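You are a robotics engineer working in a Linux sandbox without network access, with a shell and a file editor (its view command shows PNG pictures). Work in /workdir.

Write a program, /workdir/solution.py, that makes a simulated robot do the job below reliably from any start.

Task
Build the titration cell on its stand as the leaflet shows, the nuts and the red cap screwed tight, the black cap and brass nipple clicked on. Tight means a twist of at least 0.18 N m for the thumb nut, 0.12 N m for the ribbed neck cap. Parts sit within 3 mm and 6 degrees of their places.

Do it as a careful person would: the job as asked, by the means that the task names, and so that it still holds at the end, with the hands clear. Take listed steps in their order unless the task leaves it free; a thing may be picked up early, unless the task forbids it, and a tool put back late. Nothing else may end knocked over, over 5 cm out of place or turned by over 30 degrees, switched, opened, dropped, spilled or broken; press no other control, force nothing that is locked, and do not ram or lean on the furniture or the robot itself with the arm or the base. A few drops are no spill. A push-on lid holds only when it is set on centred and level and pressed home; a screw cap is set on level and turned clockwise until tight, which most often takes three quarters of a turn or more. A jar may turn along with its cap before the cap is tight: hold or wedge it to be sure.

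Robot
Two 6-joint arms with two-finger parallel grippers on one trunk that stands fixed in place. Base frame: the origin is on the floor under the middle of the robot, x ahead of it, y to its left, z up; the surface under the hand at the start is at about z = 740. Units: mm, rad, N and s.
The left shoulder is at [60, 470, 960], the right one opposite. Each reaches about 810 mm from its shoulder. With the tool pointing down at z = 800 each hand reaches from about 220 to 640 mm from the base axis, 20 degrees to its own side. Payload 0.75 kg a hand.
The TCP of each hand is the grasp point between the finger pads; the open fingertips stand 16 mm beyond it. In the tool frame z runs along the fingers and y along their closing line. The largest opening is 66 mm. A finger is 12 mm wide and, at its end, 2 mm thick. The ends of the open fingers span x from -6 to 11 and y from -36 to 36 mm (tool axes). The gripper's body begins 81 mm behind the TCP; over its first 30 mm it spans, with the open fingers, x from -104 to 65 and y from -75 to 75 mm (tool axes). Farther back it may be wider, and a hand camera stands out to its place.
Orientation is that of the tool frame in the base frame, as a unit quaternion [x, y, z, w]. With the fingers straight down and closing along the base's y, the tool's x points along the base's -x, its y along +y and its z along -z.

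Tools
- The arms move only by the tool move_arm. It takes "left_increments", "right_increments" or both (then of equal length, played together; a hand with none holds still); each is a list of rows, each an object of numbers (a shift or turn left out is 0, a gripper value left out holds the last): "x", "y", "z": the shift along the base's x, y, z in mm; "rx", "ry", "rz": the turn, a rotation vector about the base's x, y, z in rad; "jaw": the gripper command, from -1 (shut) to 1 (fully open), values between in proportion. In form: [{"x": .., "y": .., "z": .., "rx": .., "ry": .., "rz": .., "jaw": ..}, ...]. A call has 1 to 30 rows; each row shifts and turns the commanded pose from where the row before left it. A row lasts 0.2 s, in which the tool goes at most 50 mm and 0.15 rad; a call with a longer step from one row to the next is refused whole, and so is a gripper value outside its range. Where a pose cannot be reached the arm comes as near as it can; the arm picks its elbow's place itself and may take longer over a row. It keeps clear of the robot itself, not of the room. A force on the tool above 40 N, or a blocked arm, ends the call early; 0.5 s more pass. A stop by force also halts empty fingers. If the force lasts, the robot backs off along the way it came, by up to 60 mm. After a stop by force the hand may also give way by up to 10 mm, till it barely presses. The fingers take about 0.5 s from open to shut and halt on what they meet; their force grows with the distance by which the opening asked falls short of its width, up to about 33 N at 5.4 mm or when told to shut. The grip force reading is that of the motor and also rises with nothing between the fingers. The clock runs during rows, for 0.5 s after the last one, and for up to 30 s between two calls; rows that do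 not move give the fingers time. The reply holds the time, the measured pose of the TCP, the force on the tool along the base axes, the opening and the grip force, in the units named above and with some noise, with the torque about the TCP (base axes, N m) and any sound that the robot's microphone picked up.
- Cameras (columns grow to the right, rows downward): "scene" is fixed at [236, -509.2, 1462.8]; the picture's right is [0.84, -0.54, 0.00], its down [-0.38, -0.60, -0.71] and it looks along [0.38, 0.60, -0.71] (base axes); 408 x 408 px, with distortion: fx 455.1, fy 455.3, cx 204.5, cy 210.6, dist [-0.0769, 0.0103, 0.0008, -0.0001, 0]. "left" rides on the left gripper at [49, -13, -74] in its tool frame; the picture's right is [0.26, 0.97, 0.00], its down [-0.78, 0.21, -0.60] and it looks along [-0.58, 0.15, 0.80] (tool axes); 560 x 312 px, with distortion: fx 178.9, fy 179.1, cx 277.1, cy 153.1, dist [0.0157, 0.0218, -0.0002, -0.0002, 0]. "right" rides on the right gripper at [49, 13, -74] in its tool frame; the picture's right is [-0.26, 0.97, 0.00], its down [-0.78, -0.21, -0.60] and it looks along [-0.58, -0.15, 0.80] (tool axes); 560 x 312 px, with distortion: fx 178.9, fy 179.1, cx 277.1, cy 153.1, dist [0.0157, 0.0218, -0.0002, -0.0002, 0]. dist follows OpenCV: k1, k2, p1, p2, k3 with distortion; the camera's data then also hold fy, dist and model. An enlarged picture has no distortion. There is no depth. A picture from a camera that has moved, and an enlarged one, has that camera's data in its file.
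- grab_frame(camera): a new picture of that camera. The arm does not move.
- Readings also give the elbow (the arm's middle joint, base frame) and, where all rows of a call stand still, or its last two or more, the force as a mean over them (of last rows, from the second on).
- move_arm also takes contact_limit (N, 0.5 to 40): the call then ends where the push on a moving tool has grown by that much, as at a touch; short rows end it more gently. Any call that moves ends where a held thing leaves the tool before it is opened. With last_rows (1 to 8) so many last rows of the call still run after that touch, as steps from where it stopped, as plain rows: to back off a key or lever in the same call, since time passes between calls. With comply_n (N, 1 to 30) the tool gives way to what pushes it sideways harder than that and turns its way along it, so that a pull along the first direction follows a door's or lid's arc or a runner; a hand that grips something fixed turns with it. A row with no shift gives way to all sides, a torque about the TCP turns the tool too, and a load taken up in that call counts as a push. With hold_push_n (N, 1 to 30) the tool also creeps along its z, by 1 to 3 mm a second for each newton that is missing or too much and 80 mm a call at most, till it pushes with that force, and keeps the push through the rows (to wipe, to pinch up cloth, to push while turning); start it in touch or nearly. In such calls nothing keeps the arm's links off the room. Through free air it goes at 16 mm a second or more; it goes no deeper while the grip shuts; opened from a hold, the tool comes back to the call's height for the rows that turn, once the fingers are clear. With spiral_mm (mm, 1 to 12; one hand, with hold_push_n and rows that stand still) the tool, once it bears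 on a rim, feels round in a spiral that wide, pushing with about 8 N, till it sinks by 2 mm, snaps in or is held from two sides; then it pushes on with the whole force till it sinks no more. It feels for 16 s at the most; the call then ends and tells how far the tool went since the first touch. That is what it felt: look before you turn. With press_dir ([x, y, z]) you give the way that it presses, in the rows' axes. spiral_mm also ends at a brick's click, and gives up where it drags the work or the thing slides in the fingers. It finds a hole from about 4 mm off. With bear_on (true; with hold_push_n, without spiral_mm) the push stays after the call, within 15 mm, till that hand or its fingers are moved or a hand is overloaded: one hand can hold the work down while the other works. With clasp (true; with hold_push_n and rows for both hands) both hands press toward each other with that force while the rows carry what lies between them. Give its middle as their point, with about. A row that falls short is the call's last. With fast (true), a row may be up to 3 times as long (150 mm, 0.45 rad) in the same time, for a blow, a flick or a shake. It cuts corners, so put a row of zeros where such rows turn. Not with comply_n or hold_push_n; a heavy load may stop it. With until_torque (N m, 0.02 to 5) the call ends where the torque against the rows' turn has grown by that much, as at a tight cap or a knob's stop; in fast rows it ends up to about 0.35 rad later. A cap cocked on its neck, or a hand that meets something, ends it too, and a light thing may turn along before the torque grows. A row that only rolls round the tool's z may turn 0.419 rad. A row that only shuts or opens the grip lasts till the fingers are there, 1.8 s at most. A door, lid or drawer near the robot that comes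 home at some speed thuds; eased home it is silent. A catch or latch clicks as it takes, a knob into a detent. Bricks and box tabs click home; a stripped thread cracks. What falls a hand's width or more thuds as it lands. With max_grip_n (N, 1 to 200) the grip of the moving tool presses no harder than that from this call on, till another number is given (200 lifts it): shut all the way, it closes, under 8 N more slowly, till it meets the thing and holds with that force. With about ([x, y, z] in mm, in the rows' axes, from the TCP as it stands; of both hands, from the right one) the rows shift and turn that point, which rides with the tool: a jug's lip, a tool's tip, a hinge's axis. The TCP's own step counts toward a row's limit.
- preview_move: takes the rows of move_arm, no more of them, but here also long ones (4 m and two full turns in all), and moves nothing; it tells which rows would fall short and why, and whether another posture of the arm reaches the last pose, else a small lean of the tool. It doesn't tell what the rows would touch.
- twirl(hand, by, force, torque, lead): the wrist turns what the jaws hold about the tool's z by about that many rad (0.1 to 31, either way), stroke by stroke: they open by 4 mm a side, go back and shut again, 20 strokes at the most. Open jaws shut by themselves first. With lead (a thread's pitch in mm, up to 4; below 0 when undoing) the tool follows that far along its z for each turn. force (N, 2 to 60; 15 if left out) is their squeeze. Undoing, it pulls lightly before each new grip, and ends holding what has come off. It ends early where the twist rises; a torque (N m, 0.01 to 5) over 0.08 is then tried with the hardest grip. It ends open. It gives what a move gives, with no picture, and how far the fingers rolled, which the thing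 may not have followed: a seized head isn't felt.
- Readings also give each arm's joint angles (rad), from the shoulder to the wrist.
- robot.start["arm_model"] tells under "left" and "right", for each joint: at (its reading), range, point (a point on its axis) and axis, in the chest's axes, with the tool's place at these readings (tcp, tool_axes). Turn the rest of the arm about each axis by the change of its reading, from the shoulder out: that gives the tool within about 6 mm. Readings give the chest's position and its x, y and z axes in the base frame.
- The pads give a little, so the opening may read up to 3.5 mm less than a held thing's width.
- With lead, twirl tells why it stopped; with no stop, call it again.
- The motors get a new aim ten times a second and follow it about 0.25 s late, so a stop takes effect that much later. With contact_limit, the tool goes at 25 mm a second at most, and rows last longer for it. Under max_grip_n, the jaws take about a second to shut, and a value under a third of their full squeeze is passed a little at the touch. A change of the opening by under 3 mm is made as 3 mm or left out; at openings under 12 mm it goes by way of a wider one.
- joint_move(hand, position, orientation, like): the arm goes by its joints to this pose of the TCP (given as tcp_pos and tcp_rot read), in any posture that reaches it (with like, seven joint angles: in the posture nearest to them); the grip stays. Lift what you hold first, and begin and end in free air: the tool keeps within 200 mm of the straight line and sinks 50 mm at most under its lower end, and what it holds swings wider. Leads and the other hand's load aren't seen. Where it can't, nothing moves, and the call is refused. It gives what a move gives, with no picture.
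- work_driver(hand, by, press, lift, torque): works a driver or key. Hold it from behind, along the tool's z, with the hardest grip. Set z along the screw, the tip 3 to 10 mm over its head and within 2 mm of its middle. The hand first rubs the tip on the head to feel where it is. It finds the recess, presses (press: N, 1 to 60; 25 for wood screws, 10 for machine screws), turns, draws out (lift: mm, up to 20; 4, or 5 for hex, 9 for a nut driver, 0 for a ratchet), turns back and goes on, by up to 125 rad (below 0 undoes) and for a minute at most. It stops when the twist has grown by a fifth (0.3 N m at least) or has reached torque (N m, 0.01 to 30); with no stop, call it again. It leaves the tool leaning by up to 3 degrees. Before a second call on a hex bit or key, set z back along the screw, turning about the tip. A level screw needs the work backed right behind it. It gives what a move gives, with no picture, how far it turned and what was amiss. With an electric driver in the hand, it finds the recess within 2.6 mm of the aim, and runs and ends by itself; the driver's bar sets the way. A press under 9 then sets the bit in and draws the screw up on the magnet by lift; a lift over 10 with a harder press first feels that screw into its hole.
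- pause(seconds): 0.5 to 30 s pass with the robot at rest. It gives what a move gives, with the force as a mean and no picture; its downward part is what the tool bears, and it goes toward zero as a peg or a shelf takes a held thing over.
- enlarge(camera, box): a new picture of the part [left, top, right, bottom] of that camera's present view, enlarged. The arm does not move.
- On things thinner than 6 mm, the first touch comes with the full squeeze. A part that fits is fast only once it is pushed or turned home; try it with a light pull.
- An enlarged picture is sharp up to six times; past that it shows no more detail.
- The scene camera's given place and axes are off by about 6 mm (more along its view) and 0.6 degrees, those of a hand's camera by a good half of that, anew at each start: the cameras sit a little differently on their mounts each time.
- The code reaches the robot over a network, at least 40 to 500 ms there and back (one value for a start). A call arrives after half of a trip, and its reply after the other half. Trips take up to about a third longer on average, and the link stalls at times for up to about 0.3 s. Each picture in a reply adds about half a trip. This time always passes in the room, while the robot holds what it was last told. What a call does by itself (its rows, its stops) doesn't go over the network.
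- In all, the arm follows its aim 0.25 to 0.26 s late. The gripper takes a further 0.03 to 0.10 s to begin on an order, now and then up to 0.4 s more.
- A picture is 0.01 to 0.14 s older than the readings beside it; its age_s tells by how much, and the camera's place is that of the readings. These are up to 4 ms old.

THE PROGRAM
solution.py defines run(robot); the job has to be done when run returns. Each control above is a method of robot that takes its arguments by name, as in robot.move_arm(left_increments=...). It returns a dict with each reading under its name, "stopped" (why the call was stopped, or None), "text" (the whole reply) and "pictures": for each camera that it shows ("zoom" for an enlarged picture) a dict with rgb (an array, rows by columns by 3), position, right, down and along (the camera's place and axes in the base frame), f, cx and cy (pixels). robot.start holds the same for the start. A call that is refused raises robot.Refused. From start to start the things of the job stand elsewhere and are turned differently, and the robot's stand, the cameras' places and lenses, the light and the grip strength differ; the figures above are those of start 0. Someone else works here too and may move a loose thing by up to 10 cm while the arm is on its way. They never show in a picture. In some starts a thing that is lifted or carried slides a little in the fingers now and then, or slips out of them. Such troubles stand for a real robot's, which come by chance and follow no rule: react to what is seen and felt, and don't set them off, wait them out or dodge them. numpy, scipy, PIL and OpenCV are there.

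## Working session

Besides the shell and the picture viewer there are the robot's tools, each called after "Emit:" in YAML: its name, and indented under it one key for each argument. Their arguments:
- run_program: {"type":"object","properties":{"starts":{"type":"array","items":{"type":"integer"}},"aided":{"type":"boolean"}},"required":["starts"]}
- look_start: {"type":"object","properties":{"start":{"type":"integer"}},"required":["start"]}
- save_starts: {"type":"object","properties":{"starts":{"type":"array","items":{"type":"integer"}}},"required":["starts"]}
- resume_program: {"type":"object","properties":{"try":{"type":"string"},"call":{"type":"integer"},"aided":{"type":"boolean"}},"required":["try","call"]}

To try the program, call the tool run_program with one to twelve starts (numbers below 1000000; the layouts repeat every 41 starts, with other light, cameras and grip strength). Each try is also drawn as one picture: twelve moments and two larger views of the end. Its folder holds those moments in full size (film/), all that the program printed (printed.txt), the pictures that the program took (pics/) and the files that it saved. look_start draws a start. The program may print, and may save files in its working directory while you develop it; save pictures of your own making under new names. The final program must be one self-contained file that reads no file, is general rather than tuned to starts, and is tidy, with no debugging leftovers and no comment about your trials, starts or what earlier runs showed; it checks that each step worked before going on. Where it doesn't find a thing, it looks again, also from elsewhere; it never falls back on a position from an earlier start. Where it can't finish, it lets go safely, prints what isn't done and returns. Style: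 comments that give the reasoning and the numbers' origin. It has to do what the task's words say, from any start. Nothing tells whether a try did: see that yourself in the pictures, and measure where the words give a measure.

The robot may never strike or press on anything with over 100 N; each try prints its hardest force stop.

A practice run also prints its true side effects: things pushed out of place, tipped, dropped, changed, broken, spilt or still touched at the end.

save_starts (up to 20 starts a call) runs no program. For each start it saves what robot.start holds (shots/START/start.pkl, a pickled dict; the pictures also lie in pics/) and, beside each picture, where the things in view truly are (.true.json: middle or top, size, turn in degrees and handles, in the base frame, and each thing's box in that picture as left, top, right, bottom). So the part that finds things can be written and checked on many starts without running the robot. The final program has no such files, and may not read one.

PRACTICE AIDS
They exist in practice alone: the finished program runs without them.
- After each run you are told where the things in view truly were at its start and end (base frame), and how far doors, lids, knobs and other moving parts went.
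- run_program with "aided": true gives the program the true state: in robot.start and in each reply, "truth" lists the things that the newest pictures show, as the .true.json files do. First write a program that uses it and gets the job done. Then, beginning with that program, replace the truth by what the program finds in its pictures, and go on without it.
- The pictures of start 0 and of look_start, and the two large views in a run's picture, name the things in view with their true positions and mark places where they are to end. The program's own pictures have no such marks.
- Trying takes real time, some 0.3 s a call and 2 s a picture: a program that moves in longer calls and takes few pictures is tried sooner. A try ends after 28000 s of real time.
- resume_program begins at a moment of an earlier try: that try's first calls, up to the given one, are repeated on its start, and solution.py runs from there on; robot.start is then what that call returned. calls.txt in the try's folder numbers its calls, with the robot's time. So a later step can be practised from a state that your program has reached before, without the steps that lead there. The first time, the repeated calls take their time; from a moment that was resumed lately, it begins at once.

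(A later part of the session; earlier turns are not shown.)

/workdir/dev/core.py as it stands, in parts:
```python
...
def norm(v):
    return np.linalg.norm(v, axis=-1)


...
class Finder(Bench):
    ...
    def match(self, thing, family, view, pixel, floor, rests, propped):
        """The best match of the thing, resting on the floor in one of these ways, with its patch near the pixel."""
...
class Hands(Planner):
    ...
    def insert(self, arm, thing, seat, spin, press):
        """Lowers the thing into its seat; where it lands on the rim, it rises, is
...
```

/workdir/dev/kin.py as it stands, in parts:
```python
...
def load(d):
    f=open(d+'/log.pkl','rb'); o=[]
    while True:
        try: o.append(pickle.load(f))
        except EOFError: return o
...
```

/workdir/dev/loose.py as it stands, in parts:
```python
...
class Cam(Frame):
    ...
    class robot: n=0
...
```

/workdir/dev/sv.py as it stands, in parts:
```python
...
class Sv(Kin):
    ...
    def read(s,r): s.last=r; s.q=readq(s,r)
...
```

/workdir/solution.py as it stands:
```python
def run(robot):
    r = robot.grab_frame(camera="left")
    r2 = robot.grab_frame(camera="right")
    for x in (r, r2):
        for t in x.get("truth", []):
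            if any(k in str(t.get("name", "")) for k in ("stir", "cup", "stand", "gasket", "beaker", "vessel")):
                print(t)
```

Emit:
resume_program:
  try: "110_start2024"
  call: 323
  aided: true

```text
start 2024: the program ran to its end; ended at 563 s after 2 calls; force stops 0; side effects: none; picture: runs/115_start2024/film.png
truly, at the start (base frame, mm): cell stand middle [441.0, 78.0, 813.0], turned -87.0 degrees; cell cup middle [631.0, 237.0, 777.0], turned -86.0 degrees; cell gasket middle [389.0, 232.0, 745.0], turned -93.0 degrees; cell head middle [396.0, 368.0, 754.0], turned -98.0 degrees; spacer middle [383.0, -81.0, 784.0], turned -70.0 degrees; spacer middle [402.0, -133.0, 784.0], turned -70.0 degrees; small stir bar middle [421.0, -184.0, 756.0], turned -70.0 degrees; joint sleeve middle [331.0, -101.0, 754.0], turned -70.0 degrees; joint sleeve middle [351.0, -152.0, 754.0], turned -70.0 degrees; joint sleeve middle [370.0, -204.0, 754.0], turned -70.0 degrees; septum plug middle [389.0, -255.0, 751.0], turned -70.0 degrees; generator electrode middle [610.0, -72.0, 806.0], turned -70.0 degrees; indicator electrode middle [645.0, -165.0, 810.0], turned -70.0 degrees; gas inlet middle [593.0, -25.0, 807.0], turned -70.0 degrees; bead tube middle [627.0, -119.0, 848.0], turned -70.0 degrees; vent stopper middle [441.0, -236.0, 754.0], turned -70.0 degrees
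truly, at the end (base frame, mm): cell stand middle [397.0, 96.0, 813.0], turned -94.0 degrees; cell cup middle [397.0, 96.0, 817.0], turned -153.0 degrees; cell gasket middle [397.0, 94.0, 856.0], turned -104.0 degrees; cell head middle [396.0, 368.0, 754.0], turned -98.0 degrees; spacer middle [401.0, 150.0, 820.0], turned -57.0 degrees; spacer middle [394.0, 41.0, 820.0], turned -98.0 degrees; small stir bar middle [398.0, 95.0, 788.0], turned -5.0 degrees; joint sleeve middle [332.0, -100.0, 754.0], turned -69.0 degrees; joint sleeve middle [351.0, -152.0, 754.0], turned -69.0 degrees; joint sleeve middle [370.0, -203.0, 754.0], turned -69.0 degrees; septum plug middle [390.0, -255.0, 751.0], turned -70.0 degrees; generator electrode middle [610.0, -72.0, 806.0], turned -70.0 degrees; indicator electrode middle [645.0, -165.0, 810.0], turned -70.0 degrees; gas inlet middle [593.0, -25.0, 807.0], turned -70.0 degrees; bead tube middle [627.0, -119.0, 848.0], turned -70.0 degrees; vent stopper middle [441.0, -236.0, 754.0], turned -69.0 degrees
{'name': 'cell stand', 'centre': [397.0, 96.0, 813.0], 'size': [150.0, 130.0, 147.0], 'yaw': -94.0, 'tilt': 0, 'foot_top_z': [740.0, 887.0]}
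{'name': 'cell cup', 'centre': [397.0, 96.0, 817.0], 'size': [66.0, 66.0, 75.0], 'yaw': -153.0, 'tilt': 0, 'foot_top_z': [780.0, 855.0]}
{'name': 'cell gasket', 'centre': [397.0, 94.0, 856.0], 'size': [75.0, 75.0, 10.0], 'yaw': -104.0, 'tilt': 5, 'foot_top_z': [846.0, 865.0]}
{'name': 'small stir bar', 'centre': [398.0, 95.0, 788.0], 'size': [9.0, 9.0, 25.0], 'yaw': -5.0, 'tilt': 90, 'foot_top_z': [782.0, 794.0]}
{'name': 'cell stand', 'centre': [397.0, 96.0, 813.0], 'size': [150.0, 130.0, 147.0], 'yaw': -94.0, 'tilt': 0, 'foot_top_z': [740.0, 887.0]}
{'name': 'cell cup', 'centre': [397.0, 96.0, 817.0], 'size': [66.0, 66.0, 75.0], 'yaw': -153.0, 'tilt': 0, 'foot_top_z': [780.0, 855.0]}
{'name': 'cell gasket', 'centre': [397.0, 94.0, 856.0], 'size': [75.0, 75.0, 10.0], 'yaw': -104.0, 'tilt': 5, 'foot_top_z': [846.0, 865.0]}
{'name': 'small stir bar', 'centre': [398.0, 95.0, 788.0], 'size': [9.0, 9.0, 25.0], 'yaw': -5.0, 'tilt': 90, 'foot_top_z': [782.0, 794.0]}
```

```bash
cd /workdir; cp /tmp/final_110.py solution.py; cat src/40_arm.py | sed -n 90,271p; grep -l "SEATED gasket" runs/*/printed.txt | wc -l
```

```text
        """The readings at which the real hand has this pose; None if out of reach."""
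        W, e = turn(self.errors[15:18]), self.errors
        R = W.T @ turn(-e[21:]) @ R
        wrist = (p - e[12:15] - e[18:21] - self.shoulder) @ W - R[:, 2] * HAND
        cos = (wrist @ wrist - UPPER_ARM ** 2 - FOREARM ** 2) / (2 * UPPER_ARM * FOREARM)
        # Nearly straight, the elbow answers a mm with a degree; folded up, the
        # hand comes too near the upper arm and the trunk.
        if not -0.75 < cos < 0.985:
            return None
        bend = np.arccos(cos)
        rise = (np.arctan2(norm(wrist[:2]), wrist[2])
                - np.arctan2(FOREARM * np.sin(bend), UPPER_ARM + FOREARM * cos))
        M = (rz(bearing(wrist)) @ ry(rise + bend)).T @ R
        q = np.array([self.sign * bearing(wrist), rise - CROOK, bend + CROOK,
                      self.sign * bearing(M[:, 2]), lean(M), self.sign * np.arctan2(M[2, 1], -M[2, 0])])
        q = q - (self.bent(q) - q)
        return q if ((q > self.limits[:, 0] + 0.03) & (q < self.limits[:, 1] - 0.03)).all() else None

    def strain(self, q):
        """How awkward a posture is, counted like mm of clearance: a nearly straight elbow
        or wrist, a forearm rolled over, and most of all a joint with no way left to go."""
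        if q is None:
            return np.inf
        bend, spare = q[2] - CROOK, np.minimum(q - self.limits[:, 0], self.limits[:, 1] - q).min()
        return (12 * max(0, 0.65 - bend) + 10 * max(0, 0.55 - q[4]) + 0.5 * abs(q[3])
                + 80 * max(0, 0.35 - bend, 0.13 - spare))

    def jacobian(self, about):
        J = np.zeros((6, len(self.belief.cov)))
        p = self.pose()[0]
        at_hand = twist_map(p, np.eye(3), about)
        joints = at_hand @ self.rates(self.bent(self.q))
        J[:, self.states] = np.hstack([joints, joints * self.weight(self.q),
                                       twist_map(self.shoulder, np.eye(3), about), at_hand])
        return J

    def absorb(self, change):
        self.errors += change

    def bodies(self, q=None):
        """Its two fingers, its palm and its two links."""
        q = self.q if q is None else q
        (p, R), joints = self.pose(q), self.chain(self.bent(q))[3][1:4]
        return ([Body([FINGER], p + s * R[:, 1] * self.gap / 2, R * [1, s, 1]) for s in (1, -1)] + [Body(PALM, p, R)]
                + [Body([LINK], a, swing(EZ, unit(b - a))) for a, b in zip(joints, joints[1:])])

    def sharpened(self, q, p, R=None):
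        """Joint readings come in whole mrad; a pose read with them is finer."""
        p0, R0, _, _ = self.chain(q)
        J = self.rates(q)
        A, b = [np.eye(6) / 4e-4, J[:3] / 0.08], [np.zeros(6), (p - p0) / 0.08]
        if R is not None:
            A, b = [np.eye(6) / 4e-3, J[:3] / 0.05, J[3:] / 2e-4], [b[0], (p - p0) / 0.05, rotvec(R @ R0.T) / 2e-4]
        return q + np.linalg.lstsq(np.vstack(A), np.concatenate(b), rcond=None)[0]

    def note(self, reply):
        q = self.sharpened(np.delete(reply[self.side + "_joint angles"], 2), reply[self.side + "_tcp_pos"])
        keep = np.exp(-norm(self.rates(q) @ (q - self.q) * [1, 1, 1, 200, 200, 200]) / 100)
        self.belief.fade(slice(self.states.stop - 6, self.states.stop), keep, SLACK_SPREAD)
        self.errors[18:] *= keep
        self.q, self.gap = q, reply[self.side + "_finger_gap"]
        self.force = np.array(reply.get(self.side + "_mean force", reply[self.side + "_ft_force"]))

    # --- motion ---

    def call(self, name, **arguments):
        try:
            reply = getattr(self.robot, name)(**arguments)
        except self.robot.Refused as refusal:
            raise Hitch("the robot refused a move: %s" % refusal)
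        self.note(reply)
        self.other.note(reply)
        self.snapped |= "snap" in reply["text"]
        return reply

    def lead(self, q, push=np.zeros(3)):
        """By how much the aim has to be ahead for the joints to come to q and push so.
        A goal beyond what the hand touches would not do for a push: the shoulder
        stays behind, the wrist goes on, and the push is askew."""
        weight = self.weight(q)
        return (SAG * weight + self.way * (DRAG + LOAD_DRAG * abs(weight))
                + (self.lag[0] * (1 - self.way) + self.lag[1] * (1 + self.way)) / 2
                + push @ self.rates(q)[:3] / 1000 / STIFFNESS)

    def relax(self):
        """Aims at where the hand would stay without friction, so that it neither
        presses on what it holds nor creeps when it is shaken."""
        self.way = np.zeros(6)
        self.send(self.rows([self.q + self.lead(self.q)]))

    def anchor(self):
        """Rows only add to the command, which no reading gives. A joint move to where
        the hand is makes the command known; where that fails, the reading is near it.
        An elbow that has snapped through is bent back on the way."""
        self.aim = self.q + self.lead(self.q) + max(CROOK + 0.15 - self.q[2], 0) * np.array([0, -0.5, 1, 0, -0.5, 0])
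        p, R, _, _ = self.chain(self.aim)
        try:
            failed = self.call("joint_move", hand=self.side, position=p.tolist(),
                               orientation=Rotation.from_matrix(R).as_quat().tolist(),
                               like=np.insert(self.aim, 2, 0).tolist())["stopped"]
        except Hitch:
            failed = True
        self.aim = self.q if failed else self.aim
        self.command = self.chain(self.aim)[:2]

    def rows(self, aims, most=0.13):
        """Rows through these joint aims, split to stay under 50 mm and `most` rad."""
        rows = []
        for aim in aims:
            steps = np.array([self.rates(q) @ (aim - self.aim) for q in (self.aim, (self.aim + aim) / 2, aim)])
            count = 1 + int(max(norm(steps[:, :3]).max() / 42, norm(steps[:, 3:]).max() / most))
            for q in np.linspace(self.aim, aim, count + 1)[1:]:
                (p, R, _, _), (p0, R0) = self.chain(q), self.command
                # Rounded as the robot rounds them, or the command would drift.
                shift, spin = (p - p0).round(1), (rotvec(R @ R0.T) / DEG).round(2) * DEG
                self.command = p0 + shift, turn(spin) @ R0
                rows.append(dict(zip(("x", "y", "z", "rx", "ry", "rz"), np.r_[shift, spin].tolist())))
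            self.aim = aim
        return rows

    def send(self, rows, **options):
        for first in range(0, len(rows), 30):
            reply = self.call("move_arm", **{self.side + "_increments": rows[first:first + 30]}, **options)
            reply["stopped"] = reply["stopped"] or "out of reach" in reply["text"]
            if reply["stopped"]:
                self.anchor()
                break
        if self.gap < min(0.5 * self.held, 2.5):
            self.held = 0.0
            raise Hitch("it slipped out of the %s hand" % self.side)
        return reply

    def follow(self, path, learn=0.6, jaw=None, push=np.zeros(3)):
        """Through these readings, one to a row, with friction allowed for."""
        aims, last = [], self.q
        for q in path:
            self.way = np.where(abs(q - last) > 5e-4, np.sign(q - last), self.way)
            aims.append(q + self.lead(q, push))
            last = q
        rows = self.rows(aims)
        if jaw is not None and not self.held:
            rows[0]["jaw"], self.shut = float(2 * jaw / OPENING - 1), False
        if self.send(rows)["stopped"]:
            raise Hitch("the %s arm was stopped on its way" % self.side)
        # Each aim also has some chance error, so only a share of a miss is learnt.
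        miss = learn * np.clip(path[-1] - self.q, -0.02, 0.02)
        self.lag = np.clip(self.lag + miss * (0.75 + np.outer([-0.25, 0.25], self.way)), -0.05, 0.05)

    def bear(self, q, force):
        """Pushes straight down from q."""
        return self.send(self.rows([q + self.lead(q, -force * EZ)]))

    def roll(self, to, step, **options):
        """Turns the last joint alone, `step` rad to a row; the others rest on their friction."""
        return self.send(self.rows([np.r_[self.aim[:5], self.sign * to]], step), **options)

    def joint_path(self, start, goal, step=30):
        """Evenly in the joints, about `step` mm to a row."""
        change = goal - start
        span = max(norm(self.rates((start + goal) / 2)[:3] @ change), abs(change).max() * 250)
        return list(np.linspace(start, goal, 2 + int(span / step))[1:])

    def line(self, start, goal, step=10):
        """Straight from one pose to another; None if some of it is out of reach."""
        shift, spin = goal[0] - start[0], rotvec(goal[1] @ start[1].T)
        count = 1 + int(max(norm(shift), norm(spin) * 150) / step)
        path = [self.solve(start[0] + k * shift, turn(k * spin) @ start[1])
                for k in np.arange(1, count + 1) / count]
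        return None if any(q is None for q in path) else path

    def eased(self, path):
        """The same path with its last step drawn out, so that nothing overshoots."""
        before = path[-2] if len(path) > 1 else self.q
        return path[:-1] + [before + k * (path[-1] - before) for k in (0.6, 0.9, 1)]

    def jaw(self, opening):
        self.held, self.shut = 0.0, not opening
        self.send([{"jaw": float(2 * opening / OPENING - 1)}, {}])

    def let_go(self):
        if self.shut:
            self.jaw(min(self.gap + 10, OPENING))
0
```

```bash
cd /workdir; f=$(grep -l "SEATED gasket" runs/9*/printed.txt | tail -1); echo $f; awk '/plan gasket/{p=1} p{print} /plan head/{if(p)exit}' $f | cut -c1-170 | head -70; cat dev/go.py
```

```text
from harness import *
import traceback,glob,re
class Rig(Dev,Job):
    stop=None
    def save(s,name):
        Dev.save(s,name.replace(' ','_'))
        if name==s.stop: raise KeyboardInterrupt
    def work(s):
        if not hasattr(s,'done'): s.done=[]
        if not hasattr(s,'to_do'): s.to_do=[n for n in [*POCKETS,*LOOSE,*HOLES] if n not in s.done]
        if not s.done:
            s.survey(); s.done.append('survey'); s.save('survey')
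        stand=s.named['stand']
        if 'stand' not in s.done:
            s.persist(stand,None,lambda: s.pull_near(stand)); s.done.append('stand'); s.save('stand')
        for step in s.steps():
            if step[1] not in s.done:
                s.fit_part(*step); s.done.append(step[1]); s.save(step[1])
        s.withdraw()
def homes(g):
    for t in g.named.values():
        if isinstance(t.home,tuple): t.home=Seat(*t.home,6 if t.home[0].name=='tray' else -t.kind.foot)
def resume(robot,run,name):
    d=glob.glob('/workdir/runs/%s'%run)[0]; n=int(re.findall(r'SAVED %s call (\d+)'%name,open(d+'/log.txt').read())[-1])
    g=restore(d+'/state_%s.pkl'%name,robot,n)
    kinds={'stand':STAND,'tray':TRAY,'rack':RACK,'leaflet':LEAFLET,**LOOSE,**{k:v[0] for k,v in {**POCKETS,**HOLES}.items()}}
    for k,t in g.named.items(): t.kind=kinds[k]; t.grip=t.kind.grip
    homes(g)
    return g
def go(robot,stop=None,state=None):
    if state: g=resume(robot,*state)
    else: g=Rig(Log(robot))
    g.stop=stop
    if not hasattr(g,'flaws'): g.flaws=set()
    try: g.work(); print('ALL DONE',g.flaws)
    except KeyboardInterrupt: print('stopped after',stop)
    except Exception as e:
        g.log('FAILED',traceback.format_exc()); g.save('failed'); print('FAILED after',g.done[-1:],repr(e)); g.withdraw()
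    g.log('cpu',time.process_time())
    return ggrep: runs/9*/printed.txt: No such file or directory
```

```bash
cd /workdir; grep -l "SEATED gasket" runs/*/log.txt | wc -l; grep -l "SEATED gasket" runs/*/log.txt | sed 's/runs\///; s/_.*//' | uniq -c | tr '\n' ';'; f=$(grep -l "AGAIN gasket" runs/*/log.txt | tail -1); echo $f; awk '/plan gasket/{p=1} p{print} /plan head/{if(p)exit}' $f | cut -c1-170 | head -80
```

```text
141
      1 023;      1 024;      1 037;      1 041;      1 042;      8 043;      6 045;      7 046;      8 047;     10 052;      1 058;      6 059;     10 063;     12 064;     12 071;     12 072;     10 076;     12 080;     11 082;      5 089;      6 109;runs/109_start1004/log.txt
286 plan gasket (10, 'left', 0)
287 TEXT stops so far: 1
288 TEXT stops so far: 1
289.127 left gasket 0.63 [217] d [ 0.1 -0.9  0.2] [ 0. -0. -0.] 0.07s
290 TEXT stops so far: 1
291.128 left gasket 0.64 [206] d [-0.1 -0.1 -0.1] [-0.  0. -0.] 0.09s
292 TEXT stops so far: 1
292    sink 12.0 [-0.6  1.2 -0.5] [-3.1  2.8  1.6]
293 TEXT stops so far: 1
293    sink 7.0 [-0.1  1.1 -0.8] [-3.6  3.2  1.6]
294 TEXT stops so far: 1
294    sink 3.0 [ 0.  -1.5 -0.4] [0.  0.4 1.4]
295 TEXT stops so far: 1
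296 TEXT stops so far: 1
296 grasped gasket 5.60 7.20 [0.2 0.5 0.1] [ 0.1 -0.   2. ]
297 TEXT stops so far: 1
297 lifted 5.60 [-1.8  0.3 -3.4]
297 plan gasket (12, 'left', 0)
298 TEXT stops so far: 1
299 TEXT stops so far: 1
300 TEXT stops so far: 1
301.129 right cup 0.70 0.61 [231  59] d [ 0.1 -0.9 -0. ] [-0.  -0.1  0.1] 0.19s
301.130 right gasket 0.61 [213] d [-0.2  1.6 -0.1] [ 0.1 -0.5  0. ] 0.12s
302.131 left cup 0.62 0.62 [142 221] d [-0.2 -0.6  0. ] [-0.1 -0.1 -0.1] 0.18s
302.132 left gasket 0.63 [155] d [ 0.7 -0.5  0.5] [0.1 0.1 0. ] 0.07s
302 SAVED gasket_over call 302
303 TEXT stops so far: 1
303    sink 10.0 [-0.9  2.3 -0.1] [-4.6  7.8 -1.2]
304 TEXT stops so far: 1
304    sink 6.5 [ 0.9 -1.7  1.9] [-0.5  0.8  0.3]
305 TEXT stops so far: 1
305    sink 3.5 [-0.3  0.1 -1.1] [-1.6  3.1 -0.6]
306 TEXT stops so far: 1
306    lower 10.8 12.4 [0.4 0.3 1.6] [ 0.3 -0.5  0.7]
307 TEXT stops so far: 1
307    lower 8.8 7.3 [ 0.8  0.6 -1.7] [ 0.9 -0.7  1.6]
308 TEXT stops so far: 1
308    lower 5.3 6.6 [ 0.4 -0.1  1.3] [ 1.1 -1.9  1. ]
309 TEXT stops so far: 1
309    lower 3.3 4.8 [0.2 0.1 1.5] [ 1.2 -0.5  3.2]
310 TEXT stops so far: 1
310    lower 1.3 4.3 [ 0.6 -0.6  3. ] [ 1.4 -1.9  4.1]
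311 TEXT stops so far: 1
311    lower -0.7 2.8 [ 0.3 -0.5  3.5] [ 1.4 -2.3  7. ]
312 TEXT stops so far: 1
313 TEXT stops so far: 1
314.133 right gasket 0.63 0.73 0.67 [427 260 116] d [-0.2 -0.9  2. ] [ 3.7 -0.4 -0.1] 0.45s
315.134 left gasket 0.63 0.70 0.63 [217 145 290] d [ 0.  -0.6  0.3] [ 0.  -0.1 -0. ] 0.26s
315 SEATED gasket [ 0.8 -0.9  1.8] 3.57
315 AGAIN gasket
315 SEATED gasket [ 0.8 -0.9  1.8] 3.57
315 plan gasket (10, 'left', 4)
316 TEXT stops so far: 1
317 TEXT stops so far: 1
318.135 left gasket 0.64 [208] d [-0.1  0.3 -0.1] [ 0. -0. -0.] 0.10s
319 TEXT stops so far: 1
320.136 left gasket 0.65 [188] d [-0.1 -0.1 -0.1] [ 0. -0. -0.] 0.09s
321 TEXT stops so far: 1
321    sink 12.0 [ 0.5  1.  -1.4] [-2.8  2.6  0. ]
322 TEXT stops so far: 1
322    sink 7.0 [ 0.5  0.7 -1. ] [-0.2  0.6  2.1]
323 TEXT stops so far: 1
323    sink 3.0 [-0.5 -1.1  1.1] [ 4.  -3.8 -1.1]
324 TEXT stops so far: 1
325 TEXT stops so far: 1
326 TEXT stops so far: 1
327 TEXT stops so far: 1
327 grasped gasket 6.40 7.20 [ 0.4 -0.6 -0.9] [ 1.8 -1.6  4.7]
328 TEXT stops so far: 1
328 lifted 6.40 [-1.   1.1 -3.6]
328 plan gasket (11, 'left', 2)
329 TEXT stops so far: 1
330 TEXT stops so far: 1
331 TEXT stops so far: 1
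332 TEXT stops so far: 1
333.137 right cup 0.71 0.55 [246  89] d [-0.3 -0.6 -0.6] [-0.1  0.   0.1] 0.26s
333.138 right gasket 0.61 [248] d [1.1 0.4 1.4] [ 0.8 -0.3 -0. ] 0.15s
334.139 left cup 0.66 0.62 [158 268] d [-0.2  0.5  0.5] [ 0.   0.  -0.2] 0.19s
334.140 left gasket 0.63 [174] d [-0.   0.8 -0.4] [ 0.1 -0.1  0. ] 0.08s
334 SAVED gasket_over call 334
```

```bash
cd /workdir; cat > dev/cock.py <<'EOF'
import re,glob,sys,numpy as np
def vec(s): return np.array([float(x) for x in s.split()])
rows=[]
for f in sorted(glob.glob('runs/*/log.txt')):
    run=f.split('/')[1]
    if int(run[:3])<int(sys.argv[1]): continue
    L=open(f).read().split('\n'); on=False; cur=None; n=0
    for l in L:
        m=re.match(r"\d+ plan gasket \((-?\d+), '(\w+)', (\d+)\)",l)
        if m: arm,tilt=m[2],int(m[3]); on=True
        m=re.match(r"\d+ grasped gasket (\S+) \S+ \[(.*?)\]",l)
        if m: gap=float(m[1]); gm=vec(m[2])
        if 'SAVED gasket_over' in l: cur=[]; n+=1; continue
        if cur is not None:
            m=re.match(r"\d+ +lower (\S+) (\S+) \[(.*?)\] \[(.*?)\]",l)
            if m: cur.append((float(m[2]),vec(m[3]),vec(m[4])))
            m=re.match(r"\d+ SEATED gasket \[(.*?)\] (\S+)",l)
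            if m or 'LOST gasket' in l:
                if cur:
                    a=np.array([c[0] for c in cur]); M=np.array([c[1][:2] for c in cur])
                    k=np.argmax(a<5.8) if (a<5.8).any() else len(a)-1
                    miss=(M[k]+M[max(k-1,0)])/2
                    off,tl=(vec(m[1]),float(m[2])) if m else (np.full(3,9.),9)
                    rows.append((run,n,arm,tilt,gap,gm[2],miss,M[k],M[max(k-1,0)],a[-1],off,tl,off[2]>1.5 or tl>2.5))
                cur=None
np.set_printoptions(precision=1,suppress=True)
for r in rows:
    if r[-1]: print(r[0],r[1],r[2],r[3],'gap',r[4],'gz',r[5],'before',r[8],'after',r[7],'end',r[9],'off',r[10],r[11])
ok=[r for r in rows if not r[-1]]; bad=[r for r in rows if r[-1]]
print(len(ok),len(bad))
for name,g in (('ok',ok),('bad',bad)):
    print(name,'miss',np.percentile([np.linalg.norm(r[6]) for r in g],[25,50,75,90]),'before',np.percentile([np.linalg.norm(r[8]) for r in g],[25,50,75,90]),'end',np.percentile([r[9] for r in g],[10,25,50,75,90]),'gz',np.percentile([r[5] for r in g],[10,50,90]),'tilt',np.percentile([r[3] for r in g],[10,50,90]),'left',np.mean([r[2]=='left' for r in g]))
print('off ok',np.percentile([np.linalg.norm(r[10][:2]) for r in ok],[25,50,75,90,100]), np.mean([r[10] for r in ok],0))
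EOF
python3 dev/cock.py 43
```

```text
Traceback (most recent call last):
  File "/workdir/dev/cock.py", line 24, in <module>
    rows.append((run,n,arm,tilt,gap,gm[2],miss,M[k],M[max(k-1,0)],a[-1],off,tl,off[2]>1.5 or tl>2.5))
                       ^^^
NameError: name 'arm' is not defined
```

```bash
cd /workdir; sed -i 's/on=False; cur=None; n=0/on=False; cur=None; n=0; arm,tilt,gap,gm="?",0,0,np.zeros(3)/' dev/cock.py; python3 dev/cock.py 43
```

```text
043_start9 1 ? 0 gap 6.5 gz -0.2 before [-0.2 -1.1] after [ 0.1 -1. ] end 1.4 off [1.8 1.1 2.1] 5.21
045_start15 1 left 0 gap 5.9 gz -1.3 before [ 0.  -0.5] after [ 0.5 -0.7] end 1.5 off [1.  0.9 2.4] 4.59
046_start19 1 left 0 gap 6.5 gz 0.7 before [0.2 0.1] after [ 0.6 -1. ] end 1.4 off [ 2.  -2.   2.5] 5.53
052_start49 1 left 30 gap 3.0 gz 1.4 before [-0.2 -0.1] after [0.  0.8] end -5.0 off [9. 9. 9.] 9
052_start57 1 left 0 gap 6.8 gz -1.1 before [0.5 0.5] after [-0.  0.] end 1.5 off [ 1.2 -0.3  2.1] 3.42
059_start59 1 left 0 gap 5.6 gz -1.0 before [ 1.  -0.3] after [ 1.  -0.3] end 6.4 off [9. 9. 9.] 9
063_start93 1 left 0 gap 6.1 gz -0.1 before [0.1 0.9] after [-0.3  0.9] end 3.7 off [-1.4  1.1  1.9] 5.3
063_start94 1 left 0 gap 6.7 gz -1.3 before [-0.  0.] after [ 0.  -0.3] end 5.2 off [9. 9. 9.] 9
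063_start94 2 left 8 gap 6.7 gz -1.3 before [ 0.7 -0.8] after [ 0.7 -1.4] end 5.8 off [9. 9. 9.] 9
063_start94 3 left 7 gap 6.7 gz -1.3 before [ 1.4 -1.9] after [ 1.1 -2.4] end 4.9 off [9. 9. 9.] 9
064_start135 1 left 0 gap 6.8 gz 0.3 before [0.2 0.3] after [ 1.1 -1. ] end 2.6 off [ 1.3 -0.6  2. ] 3.85
064_start87 1 left 0 gap 5.9 gz -0.8 before [-0.6 -0. ] after [0.3 0.6] end 4.3 off [-0.4  0.3  2.1] 3.3
064_start88 1 left 0 gap 6.8 gz -0.1 before [0.  0.1] after [ 0.1 -0.5] end 2.9 off [0.6 0.8 1.7] 3.89
064_start98 1 left 0 gap 6.2 gz -0.2 before [0.2 0.2] after [0.1 0.2] end 3.8 off [-1.3  0.6  2. ] 4.19
072_start178 1 left 0 gap 6.4 gz -0.7 before [ 1.1 -0.5] after [ 0.8 -0.4] end 2.7 off [0.2 0.2 2.3] 3.27
080_start223 1 left 0 gap 5.6 gz 0.2 before [ 0.4 -0.4] after [ 0.7 -0.5] end 2.3 off [9. 9. 9.] 9
080_start226 1 left 0 gap 6.5 gz 0.4 before [ 0.4 -0. ] after [ 0.3 -0.2] end 0.7 off [9. 9. 9.] 9
080_start227 1 left 0 gap 6.7 gz -0.1 before [ 0.5 -0.6] after [-0.1  0.1] end 1.9 off [0.9 1.5 2. ] 3.89
082_start248 1 left 0 gap 6.3 gz -0.9 before [ 0.7 -0.5] after [ 0.8 -0.4] end 1.7 off [1.5 0.5 2.4] 4.23
082_start248 2 left 4 gap 5.9 gz -0.7 before [ 0.1 -0.6] after [-0.1 -0.9] end 2.0 off [ 0.8 -1.   2.4] 3.61
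082_start248 3 left 2 gap 6.5 gz 0.2 before [ 0.3 -0.2] after [ 0.4 -0.1] end 2.9 off [9. 9. 9.] 9
109_start1004 1 left 0 gap 5.6 gz 0.1 before [ 0.4 -0.1] after [0.2 0.1] end 2.8 off [ 0.8 -0.9  1.8] 3.57
109_start1013 1 left 0 gap 6.8 gz 0.3 before [-0.3 -0.2] after [-0.2 -0.6] end 1.1 off [9. 9. 9.] 9
131 23
ok miss [0.4 0.5 0.9 1.1] before [0.4 0.6 1.  1.3] end [0.5 0.9 1.7 2.8 3.7] gz [-1.6 -0.5  0.4] tilt [0. 0. 2.] left 0.9312977099236641
bad miss [0.3 0.6 0.9 1.1] before [0.4 0.6 0.9 1.1] end [1.2 1.5 2.6 3.8 5.1] gz [-1.3 -0.2  0.4] tilt [0.  0.  6.4] left 0.9565217391304348
off ok [0.4 0.7 1.  1.3 1.8] [-0.  -0.   0.4]
```

```bash
cd /workdir; cat > solution.py <<'EOF'
def run(robot):
    def show(tag):
        x = robot.grab_frame(camera="left")
        print(tag, [(t["name"][5:], t["centre"], t["yaw"], t["tilt"], t["foot_top_z"]) for t in x.get("truth", []) if t["name"] in ("cell cup", "cell gasket")])
    print(robot.start["left_tcp_pos"], robot.start["left_finger_gap"], robot.start["left_ft_force"])
    show("held")
    robot.move_arm(left_increments=[{"jaw": 2 * 13.2 / 66 - 1}, {}])
    show("open")
EOF
grep -n "class Seat" -A22 src/*.py | cut -c1-170
```

```text
src/60_bench.py:28:class Seat:
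src/60_bench.py-29-    """Where a part belongs, on another or (with no base) on the bench, and how far
src/60_bench.py-30-    above that it comes free. keyed: it may not be turned about the vertical.
src/60_bench.py-31-    play: by how much the fingers open there."""
src/60_bench.py-32-
src/60_bench.py-33-    def __init__(self, base, at, entry, R=np.eye(3), keyed=False, play=8.0):
src/60_bench.py-34-        self.base, self.at, self.entry, self.R = base, np.array(at, float), entry, R
src/60_bench.py-35-        self.keyed, self.play = keyed, play
src/60_bench.py-36-
src/60_bench.py-37-    def pose(self, spin=0.0):
src/60_bench.py-38-        p, R = self.base.pose() if self.base else (np.zeros(3), np.eye(3))
src/60_bench.py-39-        return p + R @ self.at, rz(bearing(R[:, 0]) + spin) @ self.R
src/60_bench.py-40-
src/60_bench.py-41-
src/60_bench.py-42-class Room:
src/60_bench.py-43-    """What one hand, and what it carries, has to keep clear of. alone: for planning a
src/60_bench.py-44-    place of work, which the other arm will leave.  berth: more room round all things."""
src/60_bench.py-45-    # The robot keeps its arms apart, and off its trunk (which ends at x = 160), by
src/60_bench.py-46-    # their readings; these may be 25 mm off.
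src/60_bench.py-47-    ARMS_APART, TRUNK = 25, 170
src/60_bench.py-48-
src/60_bench.py-49-    def __init__(self, bench, arm, skip=(), also=(), alone=False, berth=0):
src/60_bench.py-50-        self.arm, self.berth, self.trunk = arm, berth, self.TRUNK + 15 * alone
```

Emit:
resume_program:
  try: "110_start2024"
  call: 290
  aided: true

```text
start 2024: the program ran to its end; ended at 520 s after 3 calls; force stops 0; side effects: tc cup is still touched; tc gasket is still touched; picture: runs/116_start2024/film.png
truly, at the start (base frame, mm): cell stand middle [441.0, 78.0, 813.0], turned -87.0 degrees; cell cup middle [631.0, 237.0, 777.0], turned -86.0 degrees; cell gasket middle [389.0, 232.0, 745.0], turned -93.0 degrees; cell head middle [396.0, 368.0, 754.0], turned -98.0 degrees; spacer middle [383.0, -81.0, 784.0], turned -70.0 degrees; spacer middle [402.0, -133.0, 784.0], turned -70.0 degrees; small stir bar middle [421.0, -184.0, 756.0], turned -70.0 degrees; joint sleeve middle [331.0, -101.0, 754.0], turned -70.0 degrees; joint sleeve middle [351.0, -152.0, 754.0], turned -70.0 degrees; joint sleeve middle [370.0, -204.0, 754.0], turned -70.0 degrees; septum plug middle [389.0, -255.0, 751.0], turned -70.0 degrees; generator electrode middle [610.0, -72.0, 806.0], turned -70.0 degrees; indicator electrode middle [645.0, -165.0, 810.0], turned -70.0 degrees; gas inlet middle [593.0, -25.0, 807.0], turned -70.0 degrees; bead tube middle [627.0, -119.0, 848.0], turned -70.0 degrees; vent stopper middle [441.0, -236.0, 754.0], turned -70.0 degrees
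truly, at the end (base frame, mm): cell stand middle [397.0, 96.0, 813.0], turned -94.0 degrees; cell cup middle [397.0, 95.0, 817.0], turned -153.0 degrees; cell gasket middle [399.0, 96.0, 857.0], turned -105.0 degrees; cell head middle [396.0, 368.0, 754.0], turned -98.0 degrees; spacer middle [401.0, 150.0, 820.0], turned -57.0 degrees; spacer middle [394.0, 41.0, 820.0], turned -98.0 degrees; small stir bar middle [398.0, 93.0, 788.0], turned -5.0 degrees; joint sleeve middle [332.0, -100.0, 754.0], turned -69.0 degrees; joint sleeve middle [351.0, -152.0, 754.0], turned -69.0 degrees; joint sleeve middle [370.0, -203.0, 754.0], turned -69.0 degrees; septum plug middle [390.0, -255.0, 751.0], turned -70.0 degrees; generator electrode middle [610.0, -72.0, 806.0], turned -70.0 degrees; indicator electrode middle [645.0, -165.0, 810.0], turned -70.0 degrees; gas inlet middle [593.0, -25.0, 807.0], turned -70.0 degrees; bead tube middle [627.0, -119.0, 848.0], turned -70.0 degrees; vent stopper middle [441.0, -236.0, 754.0], turned -69.0 degrees
[426.3, 115.7, 869.9] 5.7 [-0.9, 1.8, 9.5]
held [('cup', [397.0, 95.0, 817.0], -153.0, 0, [780.0, 855.0]), ('gasket', [399.0, 95.0, 858.0], -105.0, 1, [852.0, 864.0])]
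open [('cup', [397.0, 95.0, 817.0], -153.0, 0, [780.0, 855.0]), ('gasket', [399.0, 96.0, 857.0], -105.0, 2, [850.0, 864.0])]
```

Emit:
resume_program:
  try: "110_start2024"
  call: 319
  aided: true

```text
start 2024: the program ran to its end; ended at 560 s after 3 calls; force stops 0; side effects: tc cup is still touched; picture: runs/117_start2024/film.png
truly, at the start (base frame, mm): cell stand middle [441.0, 78.0, 813.0], turned -87.0 degrees; cell cup middle [631.0, 237.0, 777.0], turned -86.0 degrees; cell gasket middle [389.0, 232.0, 745.0], turned -93.0 degrees; cell head middle [396.0, 368.0, 754.0], turned -98.0 degrees; spacer middle [383.0, -81.0, 784.0], turned -70.0 degrees; spacer middle [402.0, -133.0, 784.0], turned -70.0 degrees; small stir bar middle [421.0, -184.0, 756.0], turned -70.0 degrees; joint sleeve middle [331.0, -101.0, 754.0], turned -70.0 degrees; joint sleeve middle [351.0, -152.0, 754.0], turned -70.0 degrees; joint sleeve middle [370.0, -204.0, 754.0], turned -70.0 degrees; septum plug middle [389.0, -255.0, 751.0], turned -70.0 degrees; generator electrode middle [610.0, -72.0, 806.0], turned -70.0 degrees; indicator electrode middle [645.0, -165.0, 810.0], turned -70.0 degrees; gas inlet middle [593.0, -25.0, 807.0], turned -70.0 degrees; bead tube middle [627.0, -119.0, 848.0], turned -70.0 degrees; vent stopper middle [441.0, -236.0, 754.0], turned -70.0 degrees
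truly, at the end (base frame, mm): cell stand middle [397.0, 96.0, 813.0], turned -94.0 degrees; cell cup middle [397.0, 96.0, 818.0], turned -153.0 degrees; cell gasket middle [397.0, 93.0, 856.0], turned -104.0 degrees; cell head middle [396.0, 368.0, 754.0], turned -98.0 degrees; spacer middle [401.0, 150.0, 820.0], turned -57.0 degrees; spacer middle [394.0, 41.0, 820.0], turned -98.0 degrees; small stir bar middle [399.0, 94.0, 788.0], turned -8.0 degrees; joint sleeve middle [332.0, -100.0, 754.0], turned -69.0 degrees; joint sleeve middle [351.0, -152.0, 754.0], turned -69.0 degrees; joint sleeve middle [370.0, -203.0, 754.0], turned -69.0 degrees; septum plug middle [390.0, -255.0, 751.0], turned -70.0 degrees; generator electrode middle [610.0, -72.0, 806.0], turned -70.0 degrees; indicator electrode middle [645.0, -165.0, 810.0], turned -70.0 degrees; gas inlet middle [593.0, -25.0, 807.0], turned -70.0 degrees; bead tube middle [627.0, -119.0, 848.0], turned -70.0 degrees; vent stopper middle [441.0, -236.0, 754.0], turned -69.0 degrees
[374.2, 69.4, 869.9] 5.9 [-0.5, 0.3, 7.2]
held [('cup', [397.0, 95.0, 818.0], -153.0, 0, [780.0, 855.0]), ('gasket', [397.0, 94.0, 859.0], -105.0, 3, [852.0, 866.0])]
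open [('cup', [397.0, 96.0, 818.0], -153.0, 1, [780.0, 856.0]), ('gasket', [397.0, 93.0, 856.0], -104.0, 6, [846.0, 865.0])]
```

```bash
cd /workdir; cp /tmp/final_110.py solution.py; cat dev/harness.py | cut -c1-220; ls runs/109_start1004 | head -60
```

```text
import sys,pickle,os,time
sys.path.insert(0,'/workdir/dev')
import core
from core import *
from kin import Log,truth
np.set_printoptions(precision=1,suppress=True,linewidth=200)
def fmt(a): return '%.2f'%a if isinstance(a,(float,np.floating)) else str(a)
def overlay(view,fit,label):
    sc=1.25; im=cv2.resize(view.image.clip(0,255).astype(np.uint8),None,fx=sc,fy=sc,interpolation=cv2.INTER_CUBIC)
    for (P,T),col in zip(fit.outlines(fit.twist),[(255,0,255)]+[(0,255,0)]*30):
        for u in view.project(P): cv2.circle(im,tuple(np.round(((u+.5)*sc-.5)*16).astype(int)),12,col,-1,cv2.LINE_AA,4)
    cv2.putText(im,label,(3,im.shape[0]-6),0,.5,(255,255,0),1,cv2.LINE_AA); return im
class Dev:
    nfit=0
    def log(s,*a):
        with open('log.txt','a') as f: print('%d'%s.robot.n,*map(fmt,a),file=f)
    def save(s,name):
        r=s.robot; objs=[s,s.scene,*s.arms,*[a.camera for a in s.arms]]
        for o in objs: o.robot=None
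        pickle.dump(s,open('state_%s.pkl'%name,'wb'))
        for o in objs: o.robot=r
        s.log('SAVED',name,'call',r.n)
def restore(path,robot,n=0):
    s=pickle.load(open(path,'rb')); r=Log(robot); r.n=n
    for o in [s,s.scene,*s.arms,*[a.camera for a in s.arms]]: o.robot=r
    for a in s.arms:
        if a.side+'_tcp_pos' in robot.start: a.note(robot.start)
    return s
_run=Fit.run
def run(f,*a,**k):
    t=time.time(); _run(f,*a,**k); r=f.view.camera.robot; Dev.nfit+=1; os.makedirs('fits',exist_ok=True)
    label='%d.%d %s %s %s %s'%(r.n,Dev.nfit,f.view.camera.name,f.things[0].name,' '.join('%.2f'%x for x in f.support[:4]),f.count[:4])
    cv2.imwrite('fits/%04d_%03d.jpg'%(r.n,Dev.nfit),overlay(f.view,f,label)[...,::-1])
    with open('log.txt','a') as o: print(label,'d',f.twist[:3],f.twist[3:6]/DEG,'%.2fs'%(time.time()-t),file=o)
    return f
Fit.run=run

_call=Arm.call
def call(a,name,**k):
    r=_call(a,name,**k)
    if a.aim is not None and not r['stopped']:
        with open('loads.txt','a') as f: print(a.sign,*a.aim.round(5),*a.q.round(5),*r[a.side+'_ft_force'],*r[a.side+'_torque'],file=f)
    for l in r['text'].split('\n'):
        if not l.startswith(('left_','right_','chest','time_s','left joints','right joints')):
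            with open('log.txt','a') as f: print(a.robot.n,'TEXT',l,file=f)
    return r
Arm.call=call
calls.txt
film
film.png
fits
loads.txt
log.pkl
log.txt
pics
printed.txt
solution.py
state_cup.pkl
state_cup_over.pkl
state_first_spacer.pkl
state_first_spacer_over.pkl
state_gasket.pkl
state_gasket_over.pkl
state_second_spacer.pkl
state_second_spacer_over.pkl
state_stand.pkl
state_stir_bar.pkl
state_survey.pkl
```

```bash
cd /workdir; sed -n 1,60p dev/kin.py | cut -c1-200; python3 - <<'EOF'
import pickle
L=pickle.load(open('/workdir/runs/109_start1004/log.pkl','rb'))
print(type(L),len(L))
EOF
grep -n "class Thing" -A62 src/*.py | cut -d- -f3- | cut -c1-150
```

```text
import numpy as np, pickle
from scipy.spatial.transform import Rotation as Rot
def rx(a): c,s=np.cos(a),np.sin(a); return np.array([[1,0,0],[0,c,-s],[0,s,c]])
def ry(a): c,s=np.cos(a),np.sin(a); return np.array([[c,0,s],[0,1,0],[-s,0,c]])
def rz(a): c,s=np.cos(a),np.sin(a); return np.array([[c,-s,0],[s,c,0],[0,0,1]])
UP=305.85; FORE=300.0; HAND=199.8; BEND=0.19597
EZ=np.array([0,0,1.])
def wrap(a): return (a+np.pi)%(2*np.pi)-np.pi
class Kin:
    def __init__(s,side,start):
        s.side=side; s.s=1 if side=='right' else -1
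        m=start['arm_model'][side]
        s.S=np.array(m['point'][1])+start['chest position']
        s.q0=np.delete(m['at'],2); s.lim=np.delete(m['range'],2,0)
    def fk(s,q,full=False):
        A=rz(s.s*q[0]); E=s.S+A@ry(q[1]+BEND)@EZ*UP
        B=A@ry(q[1]+q[2]); W=E+B@EZ*FORE
        C=B@rz(s.s*q[3]); R=C@ry(q[4])@rz(s.s*q[5]); p=W+R[:,2]*HAND
        if not full: return p,R
        ax=np.array([s.s*EZ,A[:,1],A[:,1],s.s*B[:,2],C[:,1],s.s*R[:,2]])
        pt=np.array([s.S,s.S,E,W,W,W])
        J=np.vstack([np.cross(ax,p-pt).T,ax.T])
        return p,R,J,E,W
    def ik(s,p,R,near=None):
        W=p-R[:,2]*HAND-s.S; r=np.hypot(W[0],W[1]); d=np.linalg.norm(W)
        c=(d*d-UP*UP-FORE*FORE)/(2*UP*FORE)
        if c>0.9995: return None
        e=np.arccos(c); az=np.arctan2(W[1],W[0])
        a=np.arctan2(r,W[2])-np.arctan2(FORE*np.sin(e),UP+FORE*np.cos(e))
        M=(rz(az)@ry(a+e)).T@R
        q5=np.arccos(np.clip(M[2,2],-1,1)); q4=np.arctan2(M[1,2],M[0,2]); q6=np.arctan2(M[2,1],-M[2,0])
        q=np.array([s.s*az,a-BEND,e+BEND,s.s*q4,q5,s.s*q6])
        if abs(q[3])>np.pi/2: q[3]=wrap(q[3]+np.pi); q[4]=-q[4]; q[5]=wrap(q[5]+np.pi)
        return q
def tool(az,tilt,roll=0.):
    """fingers pointing down, swung out by tilt toward azimuth az"""
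    return rz(az)@ry(np.pi-tilt)@rz(roll)
class Log:
    def __init__(s,robot):
        s.r=robot; s.start=robot.start; s.Refused=robot.Refused; s.n=0; s.f=open('log.pkl','wb'); s.note={}
        s.dump('start',{},robot.start)
    def dump(s,name,k,r):
        d={a:b for a,b in r.items() if a not in('pictures',)}
        d['pictures']={c:{a:b for a,b in p.items() if a!='rgb'} for c,p in r.get('pictures',{}).items()}
        pickle.dump((s.n,name,k,d,dict(s.note)),s.f); s.f.flush()
    def __getattr__(s,name):
        def f(**k):
            s.n+=1
            r=getattr(s.r,name)(**k); s.dump(name,k,r); return r
        return f
def load(d):
    f=open(d+'/log.pkl','rb'); o=[]
    while True:
        try: o.append(pickle.load(f))
        except EOFError: return o
class Arm(Kin):
    def __init__(s,robot,side):
        super().__init__(side,robot.start); s.r=robot; s.qc=s.q0.copy(); s.last=robot.start
    def rows(s,qs):
        out=[]; p0,R0=s.fk(s.qc)
<class 'tuple'> 5
src/30_belief.py:128:class Thing(Frame):
    """A thing of the job. Its home is the pocket or hole that it comes from, if any;
    its grip is the one by which it was last taken."""

    def __init__(self, belief, name, kind, home):
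        super().__init__(belief, None, np.zeros(3), np.eye(3), np.zeros(6))
        self.name, self.kind, self.home, self.grip = name, kind, home, kind.grip

    def body(self):
        return Body(self.kind.solids, *self.pose())

    def hold(self):
        """The arm that holds it, the grip, and the hand's pose in the thing's axes."""
        return self.parent, self.grip, inverse((self.p, self.R))
```

```bash
cd /workdir; cat > dev/cock2.py <<'EOF'
import re,glob,sys,numpy as np,pickle
sys.path.insert(0,'dev')
from kin import load,Rot
def vec(s): return np.array([float(x) for x in s.split()])
rows=[]
for f in sorted(glob.glob('runs/*/log.txt')):
    run=f.split('/')[1]
    if int(run[:3])<45: continue
    T=open(f).read()
    if 'SAVED gasket_over' not in T or ' bar at ' not in T: continue
    try: C={c[0]:c for c in load('runs/'+run)}
    except Exception as e: continue
    nb=int(re.findall(r'(\d+) bar at ',T)[-1]); cur=None; n=0
    def low(c):
        r=C[c][3]; s='left' if 'left_increments' in C[c][2] else 'right'
        return s,np.array(r[s+'_tcp_pos']),Rot.from_quat(r[s+'_tcp_rot']).as_matrix()
    cen=low(nb)[1]
    for l in T.split('\n'):
        if 'SAVED gasket_over' in l: cur=[]; ds=[]; n+=1; continue
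        if cur is None: continue
        m=re.match(r"(\d+) +lower (\S+) (\S+) \[(.*?)\] \[(.*?)\]",l)
        if m: cur.append((int(m[1]),float(m[3]),vec(m[4]))); ds=[]
        m=re.match(r"\S+ (\w+) gasket (\S+) .* d \[(.*?)\] \[(.*?)\]",l)
        if m: ds.append(np.r_[vec(m[3]),vec(m[4])])
        m=re.match(r"\d+ SEATED gasket \[(.*?)\] (\S+)",l)
        if m or 'LOST gasket' in l:
            if cur and m and len(ds)>=2:
                s,p,R=low(cur[-1][0]); u=R[:,1]*[1,1,0]; u/=np.linalg.norm(u); u*=np.sign(u@(p-cen))
                fw=-R[:,0]*[1,1,0]; fw/=np.linalg.norm(fw)   # ahead, away from the shoulder
                d=np.sum(ds[-2:],0); high=np.cross(d[3:],[0,0,1])*-1
                a=np.array([c[1] for c in cur]); k=np.argmax(a<5.8); miss=(cur[k][2]+cur[max(k-1,0)][2])/2
                rows.append((run,n,s,np.sign(u@R[:,1]),d[:3]@u,d[:3]@fw,high@u,high@fw,vec(m[1])[2],float(m[2]),cur[-1][1],miss@u,miss@fw))
            cur=None
for r in rows:
    if r[9]>2.5: print(r[:4],'shift u,f %.1f %.1f  high u,f %.1f %.1f  z %.1f tilt %.1f end %.1f miss %.1f %.1f'%r[4:])
ok=np.array([r[3:] for r in rows if r[9]<=2.5]); print(len(ok)); np.set_printoptions(precision=2,suppress=True)
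for s in (1,-1):
    g=ok[ok[:,0]==s]; print(s,len(g),g.mean(0),g.std(0))
print('corr end vs u',np.corrcoef(ok[:,1],ok[:,7])[0,1])
EOF
python3 dev/cock2.py
```

```text
('045_start15', 1, 'left', np.float64(1.0)) shift u,f 0.9 1.1  high u,f -3.7 -2.8  z 2.4 tilt 4.6 end 1.5 miss -0.2 0.6
('046_start19', 1, 'left', np.float64(-1.0)) shift u,f 2.2 2.8  high u,f -3.5 -4.5  z 2.5 tilt 5.5 end 1.4 miss -0.1 0.6
('052_start57', 1, 'left', np.float64(1.0)) shift u,f -0.1 1.4  high u,f -1.0 -3.2  z 2.1 tilt 3.4 end 1.5 miss 0.3 -0.1
('063_start93', 1, 'left', np.float64(1.0)) shift u,f 1.0 -1.5  high u,f -4.6 2.8  z 1.9 tilt 5.3 end 3.7 miss 0.6 -0.7
('064_start135', 1, 'left', np.float64(1.0)) shift u,f 1.2 1.3  high u,f -2.9 -2.5  z 2.0 tilt 3.9 end 2.6 miss 0.4 0.6
('064_start87', 1, 'left', np.float64(1.0)) shift u,f 0.0 -0.6  high u,f -3.2 0.7  z 2.1 tilt 3.3 end 4.3 miss 0.1 -0.3
('064_start88', 1, 'left', np.float64(1.0)) shift u,f 1.3 0.6  high u,f -3.4 -1.6  z 1.7 tilt 3.9 end 2.9 miss -0.1 0.2
('064_start98', 1, 'left', np.float64(1.0)) shift u,f 0.4 -1.6  high u,f -3.1 2.7  z 2.0 tilt 4.2 end 3.8 miss 0.2 -0.1
('072_start178', 1, 'left', np.float64(1.0)) shift u,f 0.0 0.0  high u,f -2.8 -1.6  z 2.3 tilt 3.3 end 2.7 miss 0.6 0.8
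('080_start227', 1, 'left', np.float64(1.0)) shift u,f 1.0 0.9  high u,f -1.4 -3.7  z 2.0 tilt 3.9 end 1.9 miss -0.0 0.3
('082_start248', 1, 'left', np.float64(1.0)) shift u,f 0.3 1.6  high u,f -1.3 -4.2  z 2.4 tilt 4.2 end 1.7 miss 0.2 0.9
('082_start248', 2, 'left', np.float64(-1.0)) shift u,f 0.7 1.1  high u,f -3.3 -1.5  z 2.4 tilt 3.6 end 2.0 miss 0.5 0.5
('109_start1004', 1, 'left', np.float64(-1.0)) shift u,f 0.4 1.5  high u,f -1.0 -3.6  z 1.8 tilt 3.6 end 2.8 miss -0.3 0.0
122
1 85 [ 1.   -0.15 -0.02 -0.01 -0.05  0.43  0.11  1.89 -0.15  0.11] [0.   0.69 0.78 0.08 0.09 0.17 0.06 1.43 0.41 0.58]
-1 37 [-1.   -0.47 -0.05  0.06 -0.06  0.43  0.12  2.18 -0.08 -0.03] [0.   0.66 0.8  0.08 0.08 0.13 0.07 1.4  0.5  0.56]
corr end vs u 0.1050641117748847
```

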